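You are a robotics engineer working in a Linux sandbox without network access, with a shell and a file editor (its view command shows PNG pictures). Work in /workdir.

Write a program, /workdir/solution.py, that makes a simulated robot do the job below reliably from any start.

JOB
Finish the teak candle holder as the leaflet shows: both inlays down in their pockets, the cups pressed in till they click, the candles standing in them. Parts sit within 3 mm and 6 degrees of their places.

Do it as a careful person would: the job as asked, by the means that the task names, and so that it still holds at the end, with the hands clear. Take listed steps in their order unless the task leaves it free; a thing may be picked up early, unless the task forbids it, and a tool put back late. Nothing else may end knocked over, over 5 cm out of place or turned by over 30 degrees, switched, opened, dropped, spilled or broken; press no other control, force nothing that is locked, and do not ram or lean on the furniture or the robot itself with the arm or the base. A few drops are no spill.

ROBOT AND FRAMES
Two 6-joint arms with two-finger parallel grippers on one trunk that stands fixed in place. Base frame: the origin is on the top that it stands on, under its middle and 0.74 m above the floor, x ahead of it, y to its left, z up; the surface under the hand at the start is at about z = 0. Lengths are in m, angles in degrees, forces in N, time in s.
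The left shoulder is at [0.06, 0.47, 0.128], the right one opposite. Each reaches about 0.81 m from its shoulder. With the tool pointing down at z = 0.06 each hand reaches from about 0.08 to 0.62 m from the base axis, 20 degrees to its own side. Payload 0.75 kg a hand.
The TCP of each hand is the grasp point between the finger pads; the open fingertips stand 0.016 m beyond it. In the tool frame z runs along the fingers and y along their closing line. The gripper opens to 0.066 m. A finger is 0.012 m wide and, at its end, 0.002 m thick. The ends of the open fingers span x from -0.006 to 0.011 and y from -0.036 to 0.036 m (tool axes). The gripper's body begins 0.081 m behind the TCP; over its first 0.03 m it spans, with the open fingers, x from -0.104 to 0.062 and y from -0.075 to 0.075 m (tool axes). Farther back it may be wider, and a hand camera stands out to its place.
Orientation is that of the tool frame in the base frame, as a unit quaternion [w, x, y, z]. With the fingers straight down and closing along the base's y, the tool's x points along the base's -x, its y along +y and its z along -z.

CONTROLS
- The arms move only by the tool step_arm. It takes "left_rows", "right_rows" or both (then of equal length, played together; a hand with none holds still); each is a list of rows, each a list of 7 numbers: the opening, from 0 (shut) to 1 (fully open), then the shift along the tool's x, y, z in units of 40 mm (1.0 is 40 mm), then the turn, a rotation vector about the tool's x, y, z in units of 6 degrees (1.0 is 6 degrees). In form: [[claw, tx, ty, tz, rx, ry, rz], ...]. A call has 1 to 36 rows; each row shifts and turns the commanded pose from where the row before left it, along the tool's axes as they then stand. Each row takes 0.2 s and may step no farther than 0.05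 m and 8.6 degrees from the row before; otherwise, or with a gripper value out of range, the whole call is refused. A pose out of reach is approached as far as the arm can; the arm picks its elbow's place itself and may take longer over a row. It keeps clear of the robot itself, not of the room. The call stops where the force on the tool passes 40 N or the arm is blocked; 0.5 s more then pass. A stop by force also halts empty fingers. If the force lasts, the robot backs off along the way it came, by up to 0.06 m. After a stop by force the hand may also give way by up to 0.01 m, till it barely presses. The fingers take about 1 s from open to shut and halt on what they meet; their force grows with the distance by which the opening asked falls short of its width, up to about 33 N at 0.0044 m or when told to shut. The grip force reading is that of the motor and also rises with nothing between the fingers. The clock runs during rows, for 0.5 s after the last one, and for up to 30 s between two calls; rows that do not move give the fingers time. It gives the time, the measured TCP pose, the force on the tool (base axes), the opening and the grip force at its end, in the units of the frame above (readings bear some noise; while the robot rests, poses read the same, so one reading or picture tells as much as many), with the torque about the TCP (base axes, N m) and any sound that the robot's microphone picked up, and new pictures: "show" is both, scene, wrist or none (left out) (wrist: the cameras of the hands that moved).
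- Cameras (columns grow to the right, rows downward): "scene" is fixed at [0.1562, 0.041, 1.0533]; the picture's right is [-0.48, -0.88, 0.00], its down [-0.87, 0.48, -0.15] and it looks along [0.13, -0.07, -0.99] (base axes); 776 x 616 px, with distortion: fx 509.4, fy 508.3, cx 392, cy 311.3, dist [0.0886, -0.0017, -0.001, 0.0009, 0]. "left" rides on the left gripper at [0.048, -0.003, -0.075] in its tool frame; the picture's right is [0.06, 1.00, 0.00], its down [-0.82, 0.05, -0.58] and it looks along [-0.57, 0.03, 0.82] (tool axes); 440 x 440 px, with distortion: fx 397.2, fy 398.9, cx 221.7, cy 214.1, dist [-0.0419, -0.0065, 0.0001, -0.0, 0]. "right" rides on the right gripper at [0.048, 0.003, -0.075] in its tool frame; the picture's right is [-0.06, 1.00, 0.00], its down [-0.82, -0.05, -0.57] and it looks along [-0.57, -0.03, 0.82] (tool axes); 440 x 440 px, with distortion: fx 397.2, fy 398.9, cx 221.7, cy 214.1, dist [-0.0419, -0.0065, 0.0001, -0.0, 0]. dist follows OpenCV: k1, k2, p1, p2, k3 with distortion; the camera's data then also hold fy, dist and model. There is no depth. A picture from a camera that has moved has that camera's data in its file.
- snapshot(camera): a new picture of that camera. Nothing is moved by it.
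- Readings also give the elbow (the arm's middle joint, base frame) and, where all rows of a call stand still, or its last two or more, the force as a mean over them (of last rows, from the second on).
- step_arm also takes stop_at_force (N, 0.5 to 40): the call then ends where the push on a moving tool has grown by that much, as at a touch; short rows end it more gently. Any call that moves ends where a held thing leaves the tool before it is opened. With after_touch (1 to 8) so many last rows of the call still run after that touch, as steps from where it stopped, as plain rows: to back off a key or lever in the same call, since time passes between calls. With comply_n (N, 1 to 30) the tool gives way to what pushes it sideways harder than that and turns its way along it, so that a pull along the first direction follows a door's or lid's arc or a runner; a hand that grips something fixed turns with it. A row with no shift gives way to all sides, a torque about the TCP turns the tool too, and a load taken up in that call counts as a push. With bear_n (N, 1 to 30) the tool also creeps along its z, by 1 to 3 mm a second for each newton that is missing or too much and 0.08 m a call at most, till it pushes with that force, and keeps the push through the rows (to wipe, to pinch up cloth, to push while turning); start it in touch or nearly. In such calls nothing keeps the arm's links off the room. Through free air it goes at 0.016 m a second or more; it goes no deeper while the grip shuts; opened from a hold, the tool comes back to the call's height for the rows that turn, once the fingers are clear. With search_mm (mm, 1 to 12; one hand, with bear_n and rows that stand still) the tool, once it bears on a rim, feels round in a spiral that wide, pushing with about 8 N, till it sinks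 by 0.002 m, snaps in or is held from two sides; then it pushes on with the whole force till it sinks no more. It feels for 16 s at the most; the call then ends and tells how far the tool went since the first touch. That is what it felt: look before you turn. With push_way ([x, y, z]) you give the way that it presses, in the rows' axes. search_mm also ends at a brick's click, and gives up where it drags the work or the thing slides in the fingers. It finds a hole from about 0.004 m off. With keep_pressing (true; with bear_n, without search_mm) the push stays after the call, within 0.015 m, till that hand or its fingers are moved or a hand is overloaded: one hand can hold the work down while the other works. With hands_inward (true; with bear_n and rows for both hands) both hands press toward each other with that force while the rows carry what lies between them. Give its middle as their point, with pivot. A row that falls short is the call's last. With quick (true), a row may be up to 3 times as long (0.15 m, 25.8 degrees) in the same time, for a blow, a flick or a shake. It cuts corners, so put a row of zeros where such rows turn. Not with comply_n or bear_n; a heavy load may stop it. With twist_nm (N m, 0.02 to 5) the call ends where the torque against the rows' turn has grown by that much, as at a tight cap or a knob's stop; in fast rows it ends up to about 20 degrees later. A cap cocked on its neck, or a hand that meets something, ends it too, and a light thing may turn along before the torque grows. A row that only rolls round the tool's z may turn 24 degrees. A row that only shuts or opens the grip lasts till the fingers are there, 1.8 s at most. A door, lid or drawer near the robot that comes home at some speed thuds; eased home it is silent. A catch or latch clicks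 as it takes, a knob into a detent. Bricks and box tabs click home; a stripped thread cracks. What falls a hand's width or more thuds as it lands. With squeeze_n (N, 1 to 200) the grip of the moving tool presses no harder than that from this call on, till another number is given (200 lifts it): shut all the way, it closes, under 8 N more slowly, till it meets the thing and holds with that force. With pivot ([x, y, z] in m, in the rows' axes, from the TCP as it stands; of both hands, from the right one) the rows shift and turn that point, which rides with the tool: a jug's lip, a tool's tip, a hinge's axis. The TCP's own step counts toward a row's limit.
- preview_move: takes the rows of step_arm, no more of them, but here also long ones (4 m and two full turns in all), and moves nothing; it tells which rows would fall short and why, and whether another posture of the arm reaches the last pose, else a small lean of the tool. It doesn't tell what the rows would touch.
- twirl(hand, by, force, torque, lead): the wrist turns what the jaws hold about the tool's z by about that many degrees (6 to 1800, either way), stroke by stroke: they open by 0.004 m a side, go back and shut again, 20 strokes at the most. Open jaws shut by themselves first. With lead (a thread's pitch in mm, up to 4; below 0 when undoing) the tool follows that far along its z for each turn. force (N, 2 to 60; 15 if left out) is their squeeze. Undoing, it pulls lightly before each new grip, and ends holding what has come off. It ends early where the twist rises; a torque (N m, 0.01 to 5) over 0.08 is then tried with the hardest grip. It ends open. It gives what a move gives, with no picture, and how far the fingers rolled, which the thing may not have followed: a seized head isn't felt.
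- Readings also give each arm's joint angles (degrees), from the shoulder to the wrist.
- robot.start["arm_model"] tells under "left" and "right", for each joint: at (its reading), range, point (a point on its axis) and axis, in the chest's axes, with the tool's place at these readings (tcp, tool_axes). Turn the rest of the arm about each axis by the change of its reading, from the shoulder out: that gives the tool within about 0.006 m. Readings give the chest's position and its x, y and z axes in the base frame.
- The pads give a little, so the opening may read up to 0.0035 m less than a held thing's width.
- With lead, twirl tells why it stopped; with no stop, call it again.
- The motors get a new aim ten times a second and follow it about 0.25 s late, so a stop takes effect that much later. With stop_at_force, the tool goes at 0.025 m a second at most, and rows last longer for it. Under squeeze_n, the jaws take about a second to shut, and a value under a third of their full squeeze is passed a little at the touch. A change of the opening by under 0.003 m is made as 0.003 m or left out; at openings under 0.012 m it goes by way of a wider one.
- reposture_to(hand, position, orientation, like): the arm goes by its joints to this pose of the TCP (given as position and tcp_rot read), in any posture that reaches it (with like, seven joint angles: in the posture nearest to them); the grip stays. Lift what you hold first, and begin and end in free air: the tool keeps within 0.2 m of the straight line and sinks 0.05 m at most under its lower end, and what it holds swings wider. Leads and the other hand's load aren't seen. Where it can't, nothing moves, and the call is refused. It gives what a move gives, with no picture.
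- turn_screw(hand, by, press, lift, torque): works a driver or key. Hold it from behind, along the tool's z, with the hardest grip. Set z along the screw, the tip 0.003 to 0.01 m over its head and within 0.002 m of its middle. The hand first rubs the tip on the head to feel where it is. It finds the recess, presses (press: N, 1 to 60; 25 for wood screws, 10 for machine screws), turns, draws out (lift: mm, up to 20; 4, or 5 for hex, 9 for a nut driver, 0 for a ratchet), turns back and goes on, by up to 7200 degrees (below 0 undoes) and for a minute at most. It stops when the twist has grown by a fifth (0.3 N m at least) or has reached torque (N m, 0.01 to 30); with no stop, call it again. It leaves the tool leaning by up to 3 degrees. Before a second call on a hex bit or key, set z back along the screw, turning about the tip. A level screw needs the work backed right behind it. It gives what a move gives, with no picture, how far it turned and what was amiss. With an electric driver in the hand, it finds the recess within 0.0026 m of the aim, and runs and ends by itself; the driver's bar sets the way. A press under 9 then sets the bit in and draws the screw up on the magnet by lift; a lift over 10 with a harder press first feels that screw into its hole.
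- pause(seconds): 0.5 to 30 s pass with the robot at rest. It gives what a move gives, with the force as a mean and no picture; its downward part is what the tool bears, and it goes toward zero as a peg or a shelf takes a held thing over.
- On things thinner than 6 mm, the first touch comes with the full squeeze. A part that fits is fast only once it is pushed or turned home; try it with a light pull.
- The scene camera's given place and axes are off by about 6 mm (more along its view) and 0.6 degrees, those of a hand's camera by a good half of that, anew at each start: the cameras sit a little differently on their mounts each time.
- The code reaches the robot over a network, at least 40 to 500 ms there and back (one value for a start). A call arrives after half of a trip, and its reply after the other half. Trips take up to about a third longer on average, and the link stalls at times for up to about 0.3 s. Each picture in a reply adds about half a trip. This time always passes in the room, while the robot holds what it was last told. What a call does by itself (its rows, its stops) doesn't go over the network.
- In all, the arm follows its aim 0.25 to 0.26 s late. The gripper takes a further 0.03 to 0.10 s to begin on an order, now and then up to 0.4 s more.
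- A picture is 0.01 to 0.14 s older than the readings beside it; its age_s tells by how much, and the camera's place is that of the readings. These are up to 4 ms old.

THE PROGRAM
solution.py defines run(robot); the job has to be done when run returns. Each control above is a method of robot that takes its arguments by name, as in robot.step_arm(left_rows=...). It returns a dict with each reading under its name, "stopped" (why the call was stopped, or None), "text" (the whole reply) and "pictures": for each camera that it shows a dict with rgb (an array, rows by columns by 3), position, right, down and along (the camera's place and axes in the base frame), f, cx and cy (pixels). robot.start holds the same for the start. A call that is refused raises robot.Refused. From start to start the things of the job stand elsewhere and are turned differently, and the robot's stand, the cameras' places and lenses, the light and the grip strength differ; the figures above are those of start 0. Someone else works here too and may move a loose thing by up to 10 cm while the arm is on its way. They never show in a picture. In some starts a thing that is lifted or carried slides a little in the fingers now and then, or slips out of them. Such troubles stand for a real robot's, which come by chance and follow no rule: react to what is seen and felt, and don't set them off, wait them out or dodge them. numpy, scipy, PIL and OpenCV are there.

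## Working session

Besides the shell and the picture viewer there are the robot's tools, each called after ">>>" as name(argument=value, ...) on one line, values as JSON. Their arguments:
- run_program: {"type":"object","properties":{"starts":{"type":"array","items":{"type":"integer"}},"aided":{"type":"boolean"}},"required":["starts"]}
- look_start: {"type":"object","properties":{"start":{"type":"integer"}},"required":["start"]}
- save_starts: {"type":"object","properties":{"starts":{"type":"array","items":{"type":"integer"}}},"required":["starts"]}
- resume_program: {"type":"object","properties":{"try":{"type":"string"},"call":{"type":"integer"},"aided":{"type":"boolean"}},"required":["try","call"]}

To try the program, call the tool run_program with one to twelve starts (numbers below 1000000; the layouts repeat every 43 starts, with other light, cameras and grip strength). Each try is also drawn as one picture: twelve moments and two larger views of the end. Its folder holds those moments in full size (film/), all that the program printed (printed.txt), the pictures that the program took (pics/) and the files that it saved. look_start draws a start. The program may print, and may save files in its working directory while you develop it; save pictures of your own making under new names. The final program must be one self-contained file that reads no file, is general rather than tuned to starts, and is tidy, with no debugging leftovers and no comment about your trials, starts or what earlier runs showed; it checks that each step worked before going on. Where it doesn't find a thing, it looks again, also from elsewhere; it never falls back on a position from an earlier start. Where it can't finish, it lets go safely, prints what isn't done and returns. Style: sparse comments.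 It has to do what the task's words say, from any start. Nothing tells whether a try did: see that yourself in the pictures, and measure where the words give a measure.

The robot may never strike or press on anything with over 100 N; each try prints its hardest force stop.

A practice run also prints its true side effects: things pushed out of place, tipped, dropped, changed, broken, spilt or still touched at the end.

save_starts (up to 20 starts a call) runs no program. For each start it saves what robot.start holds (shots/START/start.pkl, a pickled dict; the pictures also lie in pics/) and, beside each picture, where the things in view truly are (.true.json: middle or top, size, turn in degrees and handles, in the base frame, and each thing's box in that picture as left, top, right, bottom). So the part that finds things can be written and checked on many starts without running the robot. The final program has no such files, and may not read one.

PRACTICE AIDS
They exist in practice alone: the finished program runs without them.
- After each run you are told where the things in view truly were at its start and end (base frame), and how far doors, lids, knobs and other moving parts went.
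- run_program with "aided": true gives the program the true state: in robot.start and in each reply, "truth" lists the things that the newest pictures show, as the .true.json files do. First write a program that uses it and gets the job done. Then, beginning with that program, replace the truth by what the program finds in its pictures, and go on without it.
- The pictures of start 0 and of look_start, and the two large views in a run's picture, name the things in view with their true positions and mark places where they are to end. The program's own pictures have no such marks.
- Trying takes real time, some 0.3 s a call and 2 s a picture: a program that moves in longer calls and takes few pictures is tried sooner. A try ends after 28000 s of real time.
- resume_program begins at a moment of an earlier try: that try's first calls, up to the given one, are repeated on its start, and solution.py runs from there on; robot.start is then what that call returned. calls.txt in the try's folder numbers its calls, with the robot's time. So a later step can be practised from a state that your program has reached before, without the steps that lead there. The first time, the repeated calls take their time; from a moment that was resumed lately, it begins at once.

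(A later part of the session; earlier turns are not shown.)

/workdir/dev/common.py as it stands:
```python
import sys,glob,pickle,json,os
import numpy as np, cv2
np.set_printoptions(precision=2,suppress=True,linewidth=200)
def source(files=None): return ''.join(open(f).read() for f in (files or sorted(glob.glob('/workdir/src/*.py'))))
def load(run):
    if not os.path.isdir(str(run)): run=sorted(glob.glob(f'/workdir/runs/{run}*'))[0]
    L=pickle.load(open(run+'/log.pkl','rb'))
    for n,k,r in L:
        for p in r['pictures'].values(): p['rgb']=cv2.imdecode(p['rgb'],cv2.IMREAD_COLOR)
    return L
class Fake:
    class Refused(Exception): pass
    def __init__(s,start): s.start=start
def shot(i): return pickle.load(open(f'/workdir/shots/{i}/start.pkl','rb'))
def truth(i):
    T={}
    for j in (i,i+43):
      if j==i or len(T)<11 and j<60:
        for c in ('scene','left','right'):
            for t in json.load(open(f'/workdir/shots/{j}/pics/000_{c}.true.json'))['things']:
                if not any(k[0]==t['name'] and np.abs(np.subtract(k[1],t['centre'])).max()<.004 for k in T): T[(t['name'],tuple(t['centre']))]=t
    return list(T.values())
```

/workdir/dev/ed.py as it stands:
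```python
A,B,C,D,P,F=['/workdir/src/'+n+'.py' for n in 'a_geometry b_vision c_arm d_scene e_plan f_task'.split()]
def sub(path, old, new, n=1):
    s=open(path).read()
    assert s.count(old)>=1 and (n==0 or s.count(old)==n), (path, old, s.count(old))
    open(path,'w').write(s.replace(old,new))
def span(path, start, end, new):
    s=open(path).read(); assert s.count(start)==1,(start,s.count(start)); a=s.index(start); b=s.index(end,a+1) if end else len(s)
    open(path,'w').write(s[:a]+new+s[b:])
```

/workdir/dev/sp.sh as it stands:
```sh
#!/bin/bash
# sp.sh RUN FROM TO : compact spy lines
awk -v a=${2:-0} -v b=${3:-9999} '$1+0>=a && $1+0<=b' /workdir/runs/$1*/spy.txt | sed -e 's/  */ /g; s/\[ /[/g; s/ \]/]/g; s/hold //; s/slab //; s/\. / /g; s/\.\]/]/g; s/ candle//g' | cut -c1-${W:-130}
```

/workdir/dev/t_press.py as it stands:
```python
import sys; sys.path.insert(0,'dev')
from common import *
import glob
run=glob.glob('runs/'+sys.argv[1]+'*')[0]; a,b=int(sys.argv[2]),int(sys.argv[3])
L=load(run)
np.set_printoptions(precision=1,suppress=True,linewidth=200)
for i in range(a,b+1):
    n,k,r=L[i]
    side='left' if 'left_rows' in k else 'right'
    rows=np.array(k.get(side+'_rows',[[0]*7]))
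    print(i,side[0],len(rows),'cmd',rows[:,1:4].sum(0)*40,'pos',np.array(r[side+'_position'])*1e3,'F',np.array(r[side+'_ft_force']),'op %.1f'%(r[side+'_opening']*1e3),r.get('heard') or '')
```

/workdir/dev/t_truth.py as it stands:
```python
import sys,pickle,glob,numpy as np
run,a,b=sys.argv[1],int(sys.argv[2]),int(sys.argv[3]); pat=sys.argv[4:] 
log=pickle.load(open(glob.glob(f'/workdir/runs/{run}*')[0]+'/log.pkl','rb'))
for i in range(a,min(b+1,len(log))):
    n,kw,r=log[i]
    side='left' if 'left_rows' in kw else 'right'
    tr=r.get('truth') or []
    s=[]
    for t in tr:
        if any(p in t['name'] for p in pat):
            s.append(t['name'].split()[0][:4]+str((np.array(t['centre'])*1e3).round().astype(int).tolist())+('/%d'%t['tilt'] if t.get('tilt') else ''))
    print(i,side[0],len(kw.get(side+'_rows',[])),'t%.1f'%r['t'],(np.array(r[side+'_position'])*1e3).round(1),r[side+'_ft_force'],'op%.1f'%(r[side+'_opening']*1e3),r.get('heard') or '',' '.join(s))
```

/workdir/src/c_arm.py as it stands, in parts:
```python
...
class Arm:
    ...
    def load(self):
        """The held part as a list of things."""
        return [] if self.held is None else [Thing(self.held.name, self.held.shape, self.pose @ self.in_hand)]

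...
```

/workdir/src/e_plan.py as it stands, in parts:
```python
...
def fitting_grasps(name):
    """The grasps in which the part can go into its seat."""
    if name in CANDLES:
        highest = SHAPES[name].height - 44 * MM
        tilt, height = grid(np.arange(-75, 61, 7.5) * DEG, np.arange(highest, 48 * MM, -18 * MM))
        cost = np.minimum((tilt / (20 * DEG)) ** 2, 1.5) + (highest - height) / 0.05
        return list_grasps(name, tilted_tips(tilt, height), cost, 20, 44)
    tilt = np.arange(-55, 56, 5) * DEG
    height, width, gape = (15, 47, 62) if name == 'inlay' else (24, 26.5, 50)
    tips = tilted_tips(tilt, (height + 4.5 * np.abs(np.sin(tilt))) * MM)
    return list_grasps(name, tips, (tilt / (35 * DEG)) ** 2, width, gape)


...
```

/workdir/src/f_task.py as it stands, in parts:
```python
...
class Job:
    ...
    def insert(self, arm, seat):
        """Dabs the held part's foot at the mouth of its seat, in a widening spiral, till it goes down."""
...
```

```bash
cd /workdir; cp solution.py dev/sol_027.py; for r in 184 198 202; do a=$(grep -m1 'left the tool' runs/027_start$r/spy.txt | awk '{print $1}'); echo == $r; W=110 dev/sp.sh 027_start$r $((a-14)) $((a+1)) | grep -v " see " | tail -8; python3 dev/t_press.py 027_start$r $((a-2)) $a; done; echo == 207;  grep -n -B5 "grasp of the cup\|has slipped" runs/027_start207/spy.txt | cut -c1-110 | sed 's/  */ /g'
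```

```text
== 184
125 FITTED cup t 321.2
125 plan cup [331.7 202.9 28.6] lean 0 left tilt 0 final None cost 1.8
126 inspect cup [332.2 203 27.7] lean 0
126 plan cup [332.2 203 27.7] lean 0 left tilt 0 final None cost 1.8
127 inspect cup [332 203.2 28.1] lean 0
132 picked open 25.7 F 33.0 off [1.1 0.1 1.8 -0.5 0.1 -0.1]
133 TROUBLE send the left arm was stopped: stopped in row 8 (left hand): the held thing left the tool; the com
133 lose cup [334.8 56.4 170.7]
131 l 1 cmd [0. 0. 0.] pos [337.  207.   48.2] F [-0.7  1.   2.9] op 25.7 
132 l 5 cmd [ -3.5   1.6 -46.6] pos [336.3 208.1  83.4] F [-0.3  0.5 -6. ] op 25.7 
133 l 14 cmd [-143. -149.    5.] pos [342.   60.7 190.5] F [-0.8  0.  -0.7] op 0.0 thud
== 198
 90 seated cup True
 90 FITTED cup t 240.8
 90 plan cup [472.2 188.5 28] lean 0 left tilt 15 final 0 cost 0.6
 91 inspect cup [473.6 187.9 27.6] lean 0
 91 plan cup [473.6 187.9 27.6] lean 0 left tilt 15 final 0 cost 0.6
 92 inspect cup [473.4 187.4 27.4] lean 0
 97 TROUBLE send the left arm was stopped: stopped in row 5 (left hand): the held thing left the tool; the com
 97 lose cup [472.7 184.7 62.5]
95 l 1 cmd [-0.  0. -0.] pos [470.  184.4  48.5] F [0.  0.3 3.6] op 26.9 
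96 l 1 cmd [ 0.  0. -0.] pos [470.  184.4  48.4] F [-0.2  0.   4.5] op 26.9 
97 l 5 cmd [-17.9   3.6 -46.5] pos [470.9 183.3  83.4] F [ 0.1 -1.2  0.9] op 0.0 
== 202
 57 seated inlay True
 57 FITTED inlay t 159.1
 57 plan cup [271 241.1 27.5] lean 0 left tilt 0 final 0 cost 0.1
 58 inspect cup [270.5 239.6 27.5] lean 0
 58 plan cup [270.5 239.6 27.5] lean 0 left tilt 0 final 0 cost 0.1
 59 inspect cup [270 239.7 27.9] lean 0
 64 TROUBLE send the left arm was stopped: stopped in row 5 (left hand): the held thing left the tool; the com
 64 lose cup [268.7 238.6 66.6]
62 l 1 cmd [0. 0. 0.] pos [270.8 244.   47.7] F [ 2.6 -1.1  5.8] op 26.0 
63 l 1 cmd [0. 0. 0.] pos [270.8 244.   47.7] F [ 2.6 -1.   5.8] op 26.0 
64 l 5 cmd [ -5.1   1.7 -46.3] pos [270.8 243.3  86.1] F [ 0.  -0.5 -0.4] op 0.0 
== 207
82-130 picked open 26.6 F 27.9 off [ 1.4 0.1 0.9 0.2 0.1 -0.1]
83-136 plan cup [355. 40. 27.5] lean 0 right tilt 10 final 0 cost 0.4
84-138 inspect cup [358.3 41.3 27.8] lean 1
85-138 plan cup [358.3 41.3 27.8] lean 1 right tilt 10 final 0 cost 0.4
86-139 inspect cup [357.5 40.8 27.6] lean 0
87:146 TROUBLE pick the grasp of the cup failed
88-146 plan cup [357. 40.4 27.8] lean 0 right tilt 10 final 0 cost 0.3
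89-147 inspect cup [358.3 40.9 27.6] lean 1
90-147 plan cup [358.3 40.9 27.6] lean 1 right tilt 10 final 0 cost 0.4
91-148 inspect cup [357.4 40.9 27.6] lean 0
92:155 TROUBLE pick the grasp of the cup failed
--
120-194 inspect tall candle [ 374. -237.2 95.1] lean 1
121-194 plan tall candle [ 374. -237.2 95.1] lean 1 right tilt 0 final 0 cost 0.4
122-195 inspect tall candle [ 374. -235.9 93.4] lean 1
123-201 DROPPING tall candle [ 373. -237.1 135. ]
124-204 TROUBLE pick rehearsed slip
125:206 TROUBLE check_hold the tall candle has slipped from the fingers
```

```bash
cd /workdir && python3 dev/t_truth.py 027_start207 139 144 cup | cut -c1-160;  python3 dev/t_truth.py 027_start207 150 162 cup | cut -c1-160 | awk 'NR%2==1'; W=110 dev/sp.sh 027_start207 155 165; python3 dev/notes.py runs/027_start207 140 141 150 w=440
```

```text
139 r 7 t372.7 [354.5  36.1  97.8] [1.1, 1.5, 3.4] op50.2  bras[303, -80, 100] bras[225, -26, 100] bras[355, 42, 28]
140 r 3 t374.3 [355.7  37.9  69.1] [-0.8, -3.1, 2.6] op50.2  bras[303, -80, 100] bras[225, -26, 100] bras[355, 42, 28]
141 r 9 t377.2 [355.9  42.1  50.4] [0.7, 2.1, 3.9] op50.2  bras[303, -80, 100] bras[225, -26, 100] bras[355, 42, 28]
142 r 1 t378.9 [354.7  40.8  45.9] [-1.2, -0.3, 0.8] op33.4  bras[303, -80, 100] bras[225, -26, 100] bras[354, 42, 28]
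143 r 1 t379.8 [354.7  40.8  45.8] [-0.4, -0.6, 1.9] op33.4  bras[303, -80, 100] bras[225, -26, 100] bras[354, 42, 28]
144 r 1 t381.1 [354.6  39.9  44.9] [-8.8, -14.7, -1.4] op50.5  bras[303, -80, 100] bras[225, -26, 100] bras[354, 42, 28]
150 r 9 t396.8 [355.   43.7  50.2] [0.7, 2.4, 3.1] op50.2  bras[303, -80, 100] bras[225, -26, 100] bras[354, 42, 28]
152 r 1 t399.4 [354.2  42.5  46. ] [-0.3, 1.5, 1.4] op33.4  bras[303, -80, 100] bras[225, -26, 100] bras[353, 42, 28]
154 r 1 t401.5 [353.8  41.5  45.6] [-7.1, -10.8, -0.3] op50.5  bras[303, -80, 100] bras[225, -26, 100] bras[353, 42, 28]
156 r 8 t406.3 [300.9 -34.9 153.4] [7.1, 13.8, 2.1] op66.1  bras[303, -80, 100] bras[225, -26, 100] bras[353, 42, 28]
158 r 3 t413.3 [351.9  40.6  71.3] [1.8, 1.3, 3.4] op50.2  bras[303, -80, 100] bras[225, -26, 100] bras[353, 42, 28]
160 r 1 t417.9 [353.4  41.4  49.4] [-5.2, -7.5, 2.0] op25.8  bras[303, -80, 100] bras[225, -26, 100] bras[353, 43, 28]
162 r 5 t420.6 [354.9  41.9  84.9] [-2.1, -4.4, -5.2] op25.8  bras[303, -80, 100] bras[225, -26, 100] bras[354, 43, 63]/1
155 TROUBLE pick the grasp of the cup failed
155 plan cup [356.9 40.6 27.7] lean 0 right tilt 10 final 0 cost 0.3
156 inspect cup [357.5 41.3 27] lean 1
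156 plan cup [357.5 41.3 27] lean 1 right tilt 10 final 0 cost 0.4
157 inspect cup [356.2 41.1 27.1] lean 0
162 picked open 25.8 F 28.4 off [1.9 0 0.7 -0.1 0.2 0]
163 see 0.85 0.69/105 h 35.2 tip [3.3 -0 23.5] 10.0
164 see 0.86 0.68/106 h 29.5 tip [3.3 -0 23.5] 10.1
165 peck [0.3 -0.4 13.5 -0.1 0 0.1] Fz 2.3
```

```bash
cd /workdir && cat > dev/t_creep.py <<'EOF'
import sys,pickle,glob,numpy as np
np.set_printoptions(precision=1,suppress=True,linewidth=200)
D=[]
for run in sorted(sum([glob.glob(f'/workdir/runs/{r}_*') for r in sys.argv[1:]],[])):
    try: L=pickle.load(open(run+'/log.pkl','rb'))
    except Exception: continue
    for i in range(2,len(L)-1):
        n,k,r=L[i]
        for side in ('left','right'):
            rows=k.get(side+'_rows'); prev=L[i-1][1].get(side+'_rows')
            if rows and prev and len(rows)==1 and rows[0][0]==0 and prev[-1][0]>0:
                p=lambda j:np.array(L[j][2][side+'_position'])*1e3
                q=lambda j:np.array(L[j][2][side+'_joint angles'])
                D.append((run[-12:],i,len(prev),p(i)-p(i-1),p(i+1)-p(i),q(i)-q(i-1),r[side+'_opening']*1e3,np.array(L[i-1][2][side+'_ft_force'])))
for name,lo,hi in (('candle',15,23),('cup',24,35),('inlay',40,50)):
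    d=np.array([x[3] for x in D if lo<x[6]<hi]); print(name,len(d),'dz pct',np.percentile(d[:,2],[0,2,10,50,90,100]),'lat',np.percentile(np.hypot(d[:,0],d[:,1]),[50,90,100]))
for x in sorted(D,key=lambda x:x[3][2])[:14]: print(*x[:6],'%.1f'%x[6],x[7])
EOF
python3 dev/t_creep.py 022 024 025 026 027; grep -h "picked open 2[5-7]" runs/02[2-7]*/spy.txt | sed 's/.*\[//' | awk '{print $3}' | sort -n | awk '{a[NR]=$1} END{print a[1],a[int(NR*.1)],a[int(NR*.5)],a[int(NR*.9)],a[NR]}'
```

```text
candle 162 dz pct [-4.8 -2.3 -1.2 -0.6 -0.2  1.5] lat [0.4 0.8 3.1]
cup 184 dz pct [-4.5 -3.4 -2.1 -0.8 -0.2  0.2] lat [0.5 1.1 2. ]
inlay 138 dz pct [-4.  -3.3 -1.7 -0.6 -0.2  0.4] lat [0.4 1.  1.7]
026_start196 234 9 [ 0.4 -0.1 -4.8] [0.  0.  0.1] [ 0.   0.   0.   1.1  0.  -0.9  0.4] 20.1 [ 7.2 -7.6  4.6]
027_start207 142 9 [-1.2 -1.3 -4.5] [ 0.   0.  -0.1] [-0.1  0.4  0.   0.   0.2  0.3  0. ] 33.4 [0.7 2.1 3.9]
027_start207 151 9 [-0.8 -1.1 -4. ] [ 0.  -0.1 -0.2] [-0.1  0.4  0.   0.   0.3  0.2 -0.2] 33.4 [0.7 2.4 3.1]
026_start181 38 9 [-0.2  0.9 -4. ] [ 0.1  0.1 -0.2] [-0.1  0.4  0.   0.   0.1  0.1 -0.2] 46.8 [ 0.3 -1.1  3.4]
024_start147 24 9 [-0.7  1.2 -3.9] [ 0.   0.  -0.1] [0.  0.4 0.  0.  0.  0.3 0. ] 46.8 [ 1.  -0.5  2.9]
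024_start157 51 9 [-0.5 -0.5 -3.8] [0.1 0.2 0.1] [ 0.1  0.4  0.   0.   0.1  0.  -0.4] 46.9 [1.8 3.8 3.2]
027_start202 107 9 [-0.3  0.7 -3.8] [0. 0. 0.] [ 0.   0.   0.   0.8  0.  -0.8  0.1] 26.4 [-3.3  3.3  1.8]
027_start184 143 9 [ 0.  -0.5 -3.7] [0. 0. 0.] [-0.1  0.1  0.   0.7  0.3 -0.7 -0.3] 33.5 [-1.3 -1.4  2.4]
024_start147 78 9 [-0.8  0.7 -3.2] [0. 0. 0.] [0.  0.3 0.  0.1 0.  0.2 0.4] 26.7 [ 1.4 -2.1  2.3]
025_start164 45 9 [-0.2 -1.2 -3.1] [0.1 0.  0. ] [-0.1  0.   0.   0.5  0.2 -0.2  0.6] 46.8 [0.6 4.6 2.5]
027_start184 153 9 [ 0.4 -0.9 -3.1] [ 0.   0.  -0.1] [-0.1  0.2  0.   0.   0.2  0.  -0.3] 26.3 [1.9 3.9 2.8]
024_start154 85 9 [-0.4  0.6 -3. ] [0. 0. 0.] [0.  0.3 0.  0.  0.1 0.2 0. ] 25.5 [ 1.7 -2.   3.1]
025_start167 91 9 [ 0.9  0.1 -2.9] [0. 0. 0.] [-0.2  0.2  0.   0.   0.5 -0.2 -0.3] 26.9 [-1.5 -5.   1.3]
025_start162 56 9 [-1.5 -0.7 -2.8] [0. 0. 0.] [ 0.   0.3  0.   0.1  0.3  0.4 -0.4] 46.8 [0.7 1.6 3.6]
-1.3 -0.2 0.9 2. 3.6
```

```bash
cd /workdir && python3 - <<'EOF'
import sys; sys.path.insert(0,'dev')
from ed import *
sub(P,"else (24, 26.5, 50)","else (25.5, 26.5, 50)")
EOF
python3 - <<'EOF'
import pickle,glob,collections
c=collections.Counter()
for run in sorted(glob.glob('/workdir/runs/02[1-7]_*')):
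    try: L=pickle.load(open(run+'/log.pkl','rb'))
    except Exception: continue
    for i,(n,k,r) in enumerate(L):
        h=r.get('heard')
        if h:
            c[str(h)]+=1
            if 'pop' in str(h): print(run[-12:],i,h)
print(c)
EOF
sed -n '30,250p' src/a_geometry.py
```

```text
026_start196 196 pop
Counter({'snap': 159, 'thud': 8, 'pop': 1})

def turn(axis, angle):
    """Turns about x, y or z as 4 x 4 frames, for one angle or an array of them."""
    angle = np.asarray(angle, float)
    i, j = {'x': (1, 2), 'y': (2, 0), 'z': (0, 1)}[axis]
    frames = np.tile(np.eye(4), angle.shape + (1, 1))
    frames[..., i, i] = frames[..., j, j] = np.cos(angle)
    frames[..., j, i] = np.sin(angle)
    frames[..., i, j] = -np.sin(angle)
    return frames


def shift(x=0.0, y=0.0, z=0.0):
    offset = np.stack(np.broadcast_arrays(x, y, z), -1)
    frames = np.tile(np.eye(4), offset.shape[:-1] + (1, 1))
    frames[..., :3, 3] = offset
    return frames


def frame(rotation, position):
    result = shift(*position)
    result[:3, :3] = rotation
    return result


def to_frame(step):
    return frame(Rotation.from_rotvec(step[3:]).as_matrix(), step[:3])


def to_step(pose):
    return np.r_[pose[:3, 3], Rotation.from_matrix(pose[:3, :3]).as_rotvec()]


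def carry(pose, points):
    return points @ np.swapaxes(pose[..., :3, :3], -1, -2) + (
        pose[..., None, :3, 3] if pose.ndim > 2 else pose[:3, 3])


def about(point, motion):
    return shift(*point) @ motion @ shift(*-np.asarray(point))


def unit(vectors):
    return vectors / np.maximum(norm(vectors, axis=-1, keepdims=True), 1e-12)


def heading(pose):
    return np.arctan2(pose[1, 0], pose[0, 0])


def lean(pose):
    return np.arccos(np.clip(pose[..., 2, 2], -1, 1))


def grid(*axes):
    return [a.ravel() for a in np.meshgrid(*axes, indexing='ij')]


def facing(azimuth, tilt):
    """Tool axes with the camera looking along azimuth and the fingers leaning that way by tilt."""
    return turn('z', azimuth) @ turn('y', np.pi - np.asarray(tilt))


# ---------------------------------------------------------------- shapes

def segment(a, b, count):
    a, b = np.asarray(a, float), np.asarray(b, float)
    points = a + (b - a) * ((np.arange(count) + 0.7) / (count + 0.4))[:, None]
    return np.hstack([points, np.tile(unit(b - a), (count, 1))])


def outline(corners, z, spacing):
    corners = np.c_[corners, np.full(len(corners), z)]
    return np.vstack([segment(a, b, int(norm(b - a) / spacing) + 1)
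                      for a, b in zip(corners, np.roll(corners, -1, 0))])


def ring(radius, z, count, x=0.0):
    a = np.arange(count) * 2 * np.pi / count
    return np.c_[x + radius * np.cos(a), radius * np.sin(a), np.full(count, z), -np.sin(a), np.cos(a), 0 * a]


def butterfly(end, waist, length):
    return np.array([(-end, -length), (end, -length), (waist, 0), (end, length), (-end, length), (-waist, 0)])


def segment_distance(points, a, b):
    along = b - a
    share = np.clip(((points - a) * along).sum(-1) / (along * along).sum(-1), 0, 1)
    return norm(points - a - share[..., None] * along, axis=-1)


def box_distance(points, half):
    d = np.abs(points) - half
    return norm(np.maximum(d, 0), axis=-1) + np.minimum(d.max(-1), 0)


class Round:
    """A turned part standing on its origin. Edges are rows of point and tangent."""

    def __init__(self, profile, rings, bore=None):
        self.radii, self.levels = np.array(profile, float).T * MM
        self.rings = np.vstack([ring(r * MM, z * MM, count) for r, z, count in rings])
        self.bore = None if bore is None else np.array(bore, float).T * MM
        self.height = self.levels[-1]
        self.middle = np.array([0, 0, self.height / 2])
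        self.span = np.hypot(self.radii.max(), self.height / 2)
        self.hull = np.vstack([ring(r, z, 16)[:, :3] for r, z in zip(self.radii, self.levels)])
        z = np.linspace(9 * MM, self.height - 9 * MM, int(self.height / 0.011))
        self.balls = np.c_[0 * z, 0 * z, z, np.interp(z, self.levels, self.radii)]

    def distance(self, points):
        r, z = np.hypot(points[..., 0], points[..., 1]), points[..., 2]
        side, end = r - np.interp(z, self.levels, self.radii), np.abs(z - self.height / 2) - self.height / 2
        d = np.hypot(np.maximum(side, 0), np.maximum(end, 0)) + np.minimum(np.maximum(side, end), 0)
        if self.bore is not None:
            d = np.maximum(d, np.minimum(np.interp(z, self.bore[1], self.bore[0]) - r, z - self.bore[1, 0]))
        return d

    def edges(self, eye):
        """The sharp rings, and the outline as seen from the eye."""
        found = [self.rings]
        toward, away = np.arctan2(eye[1], eye[0]), max(np.hypot(eye[0], eye[1]), 1e-6)
        before = None
        for r0, r1, z0, z1 in zip(self.radii, self.radii[1:], self.levels, self.levels[1:]):
            cosine = (r0 + (r1 - r0) * (eye[2] - z0) / (z1 - z0)) / away
            if abs(cosine) < 0.95 and z1 - z0 > MM:
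                for a in toward + np.array([1, -1]) * np.arccos(cosine):
                    c, s = np.cos(a), np.sin(a)
                    count = max(3, int((z1 - z0) / 0.002))
                    found.append(segment((r0 * c, r0 * s, z0), (r1 * c, r1 * s, z1), count))
            if before is not None and cosine < before and np.abs(self.rings[:, 2] - z0).min() > MM:
                arc = ring(r0, z0, 40)
                side = np.cos(np.arctan2(arc[:, 1], arc[:, 0]) - toward)
                found.append(arc[(side > cosine) & (side < before)])
            before = cosine
        return np.vstack(found)


class Inlay:
    height = 24 * MM
    corners = butterfly(12, 5, 24) * MM
    middle = np.array([0, 0, height / 2])
    span = 30 * MM
    hull = np.vstack([np.c_[corners, np.zeros(6)], np.c_[corners, np.full(6, height)]])
    balls = np.array([(0, y, 12, 13) for y in (-13, 0, 13)]) * MM

    def __init__(self):
        self.lines = np.vstack([outline(self.corners, 0, 2.5 * MM), outline(self.corners, self.height, 2 * MM)]
                               + [segment((x, y, 0), (x, y, self.height), 9) for x, y in self.corners])

    def distance(self, points):
        x, y = np.abs(points[..., 0]), np.abs(points[..., 1])
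        d = np.stack([0.96 * (x - np.interp(y, [0, 24 * MM], [5 * MM, 12 * MM])), y - 24 * MM,
                      np.abs(points[..., 2] - self.height / 2) - self.height / 2], -1)
        return norm(np.maximum(d, 0), axis=-1) + np.minimum(d.max(-1), 0)

    def edges(self, eye):
        return self.lines


class Block:
    """A box with rounded edges that hangs below its origin."""
    rounding = 1.8 * MM

    def __init__(self, *size):
        self.half = np.array(size) * MM / 2
        self.middle = np.array([0, 0, -self.half[2]])
        self.span = norm(self.half)
        self.hull = self.middle + self.half * np.array(list(itertools.product((-1, 1), repeat=3)))

    def distance(self, points):
        return box_distance(points - self.middle, self.half - self.rounding) - self.rounding


class Slab(Block):
    """Its edge rows carry a weight: the rounded outer edges count for less."""

    def __init__(self):
        super().__init__(270, 90, 90)
        sharp = np.vstack([ring(HOLE_RADIUS, 0, 44, x) for x in HOLES]
                          + [outline(POCKET + [x, 0], 0, 2.5 * MM) for x in POCKETS])
        corners = np.array([(-1, -1), (1, -1), (1, 1), (-1, 1)]) * (self.half[:2] - 0.5 * MM)
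        outer = outline(corners, -0.6 * MM, 7 * MM)
        self.lines = np.vstack([np.c_[sharp, np.ones(len(sharp))], np.c_[outer, np.full(len(outer), 0.08)]])

    def edges(self, eye):
        return self.lines


def candle(length):
    return Round([(11, 0), (11, length - 32), (9.3, length - 10), (3, length)], [(11, 0, 36), (3, length, 10)])


HOLES = np.array([-95, 0, 95]) * MM
POCKETS = np.array([-47.5, 47.5]) * MM
HOLE_RADIUS = 13.95 * MM
POCKET = butterfly(12.4, 5.3, 24.4) * MM
POCKET_DEPTH = 12 * MM
SPIGOT = 18 * MM
CUP_FLOOR = 6 * MM
SLAB = Slab()
RACK = Block(190, 54, 24)
RACK_PITCH = 65 * MM
INLAY = Inlay()
CUP = Round([(12, 0), (13.4, 3), (13.4, 17.99), (18, 18), (18, 20.2), (13.5, 22.1), (13.5, 35), (14.6, 37)],
            [(12, 0, 30), (18, 18, 30), (18, 20.2, 44), (13.5, 22.1, 30), (14.6, 37, 44), (12.55, 37, 44)],
            bore=[(11.4, 7), (11.4, 31.5), (12.55, 37)])
CANDLES = {'short candle': candle(110), 'middling candle': candle(140), 'tall candle': candle(170)}
SHAPES = {'inlay': INLAY, 'cup': CUP, **CANDLES}
COUNTS = {**dict.fromkeys(CANDLES, 1), 'cup': 3, 'inlay': 2}
# By family of parts: the seats in the slab's frame, and how deep they are.
SEATS = {'inlay': shift(POCKETS, 0, -POCKET_DEPTH), 'cup': shift(HOLES, 0, -SPIGOT),
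         'candle': shift(HOLES, 0, CUP_FLOOR - SPIGOT)}
DEPTHS = {'inlay': POCKET_DEPTH, 'cup': SPIGOT, 'candle': CUP.height - CUP_FLOOR}


def family(name):
    return name.split()[-1]
```

```bash
cd /workdir && wc -l src/*.py && cat dev/build.py
```

```text
  272 src/a_geometry.py
  421 src/b_vision.py
  323 src/c_arm.py
  390 src/d_scene.py
  202 src/e_plan.py
  328 src/f_task.py
 1936 total
import sys,glob
args=sys.argv[1:]
files=sorted(glob.glob('/workdir/src/*.py'))
s=''.join(open(f).read() for f in files)
for a in args: s+=open(a if '/' in a else f'/workdir/dev/{a}.py').read()
open('/workdir/solution.py','w').write(s); compile(s,'solution.py','exec'); print(len(s.splitlines()),'lines')
```

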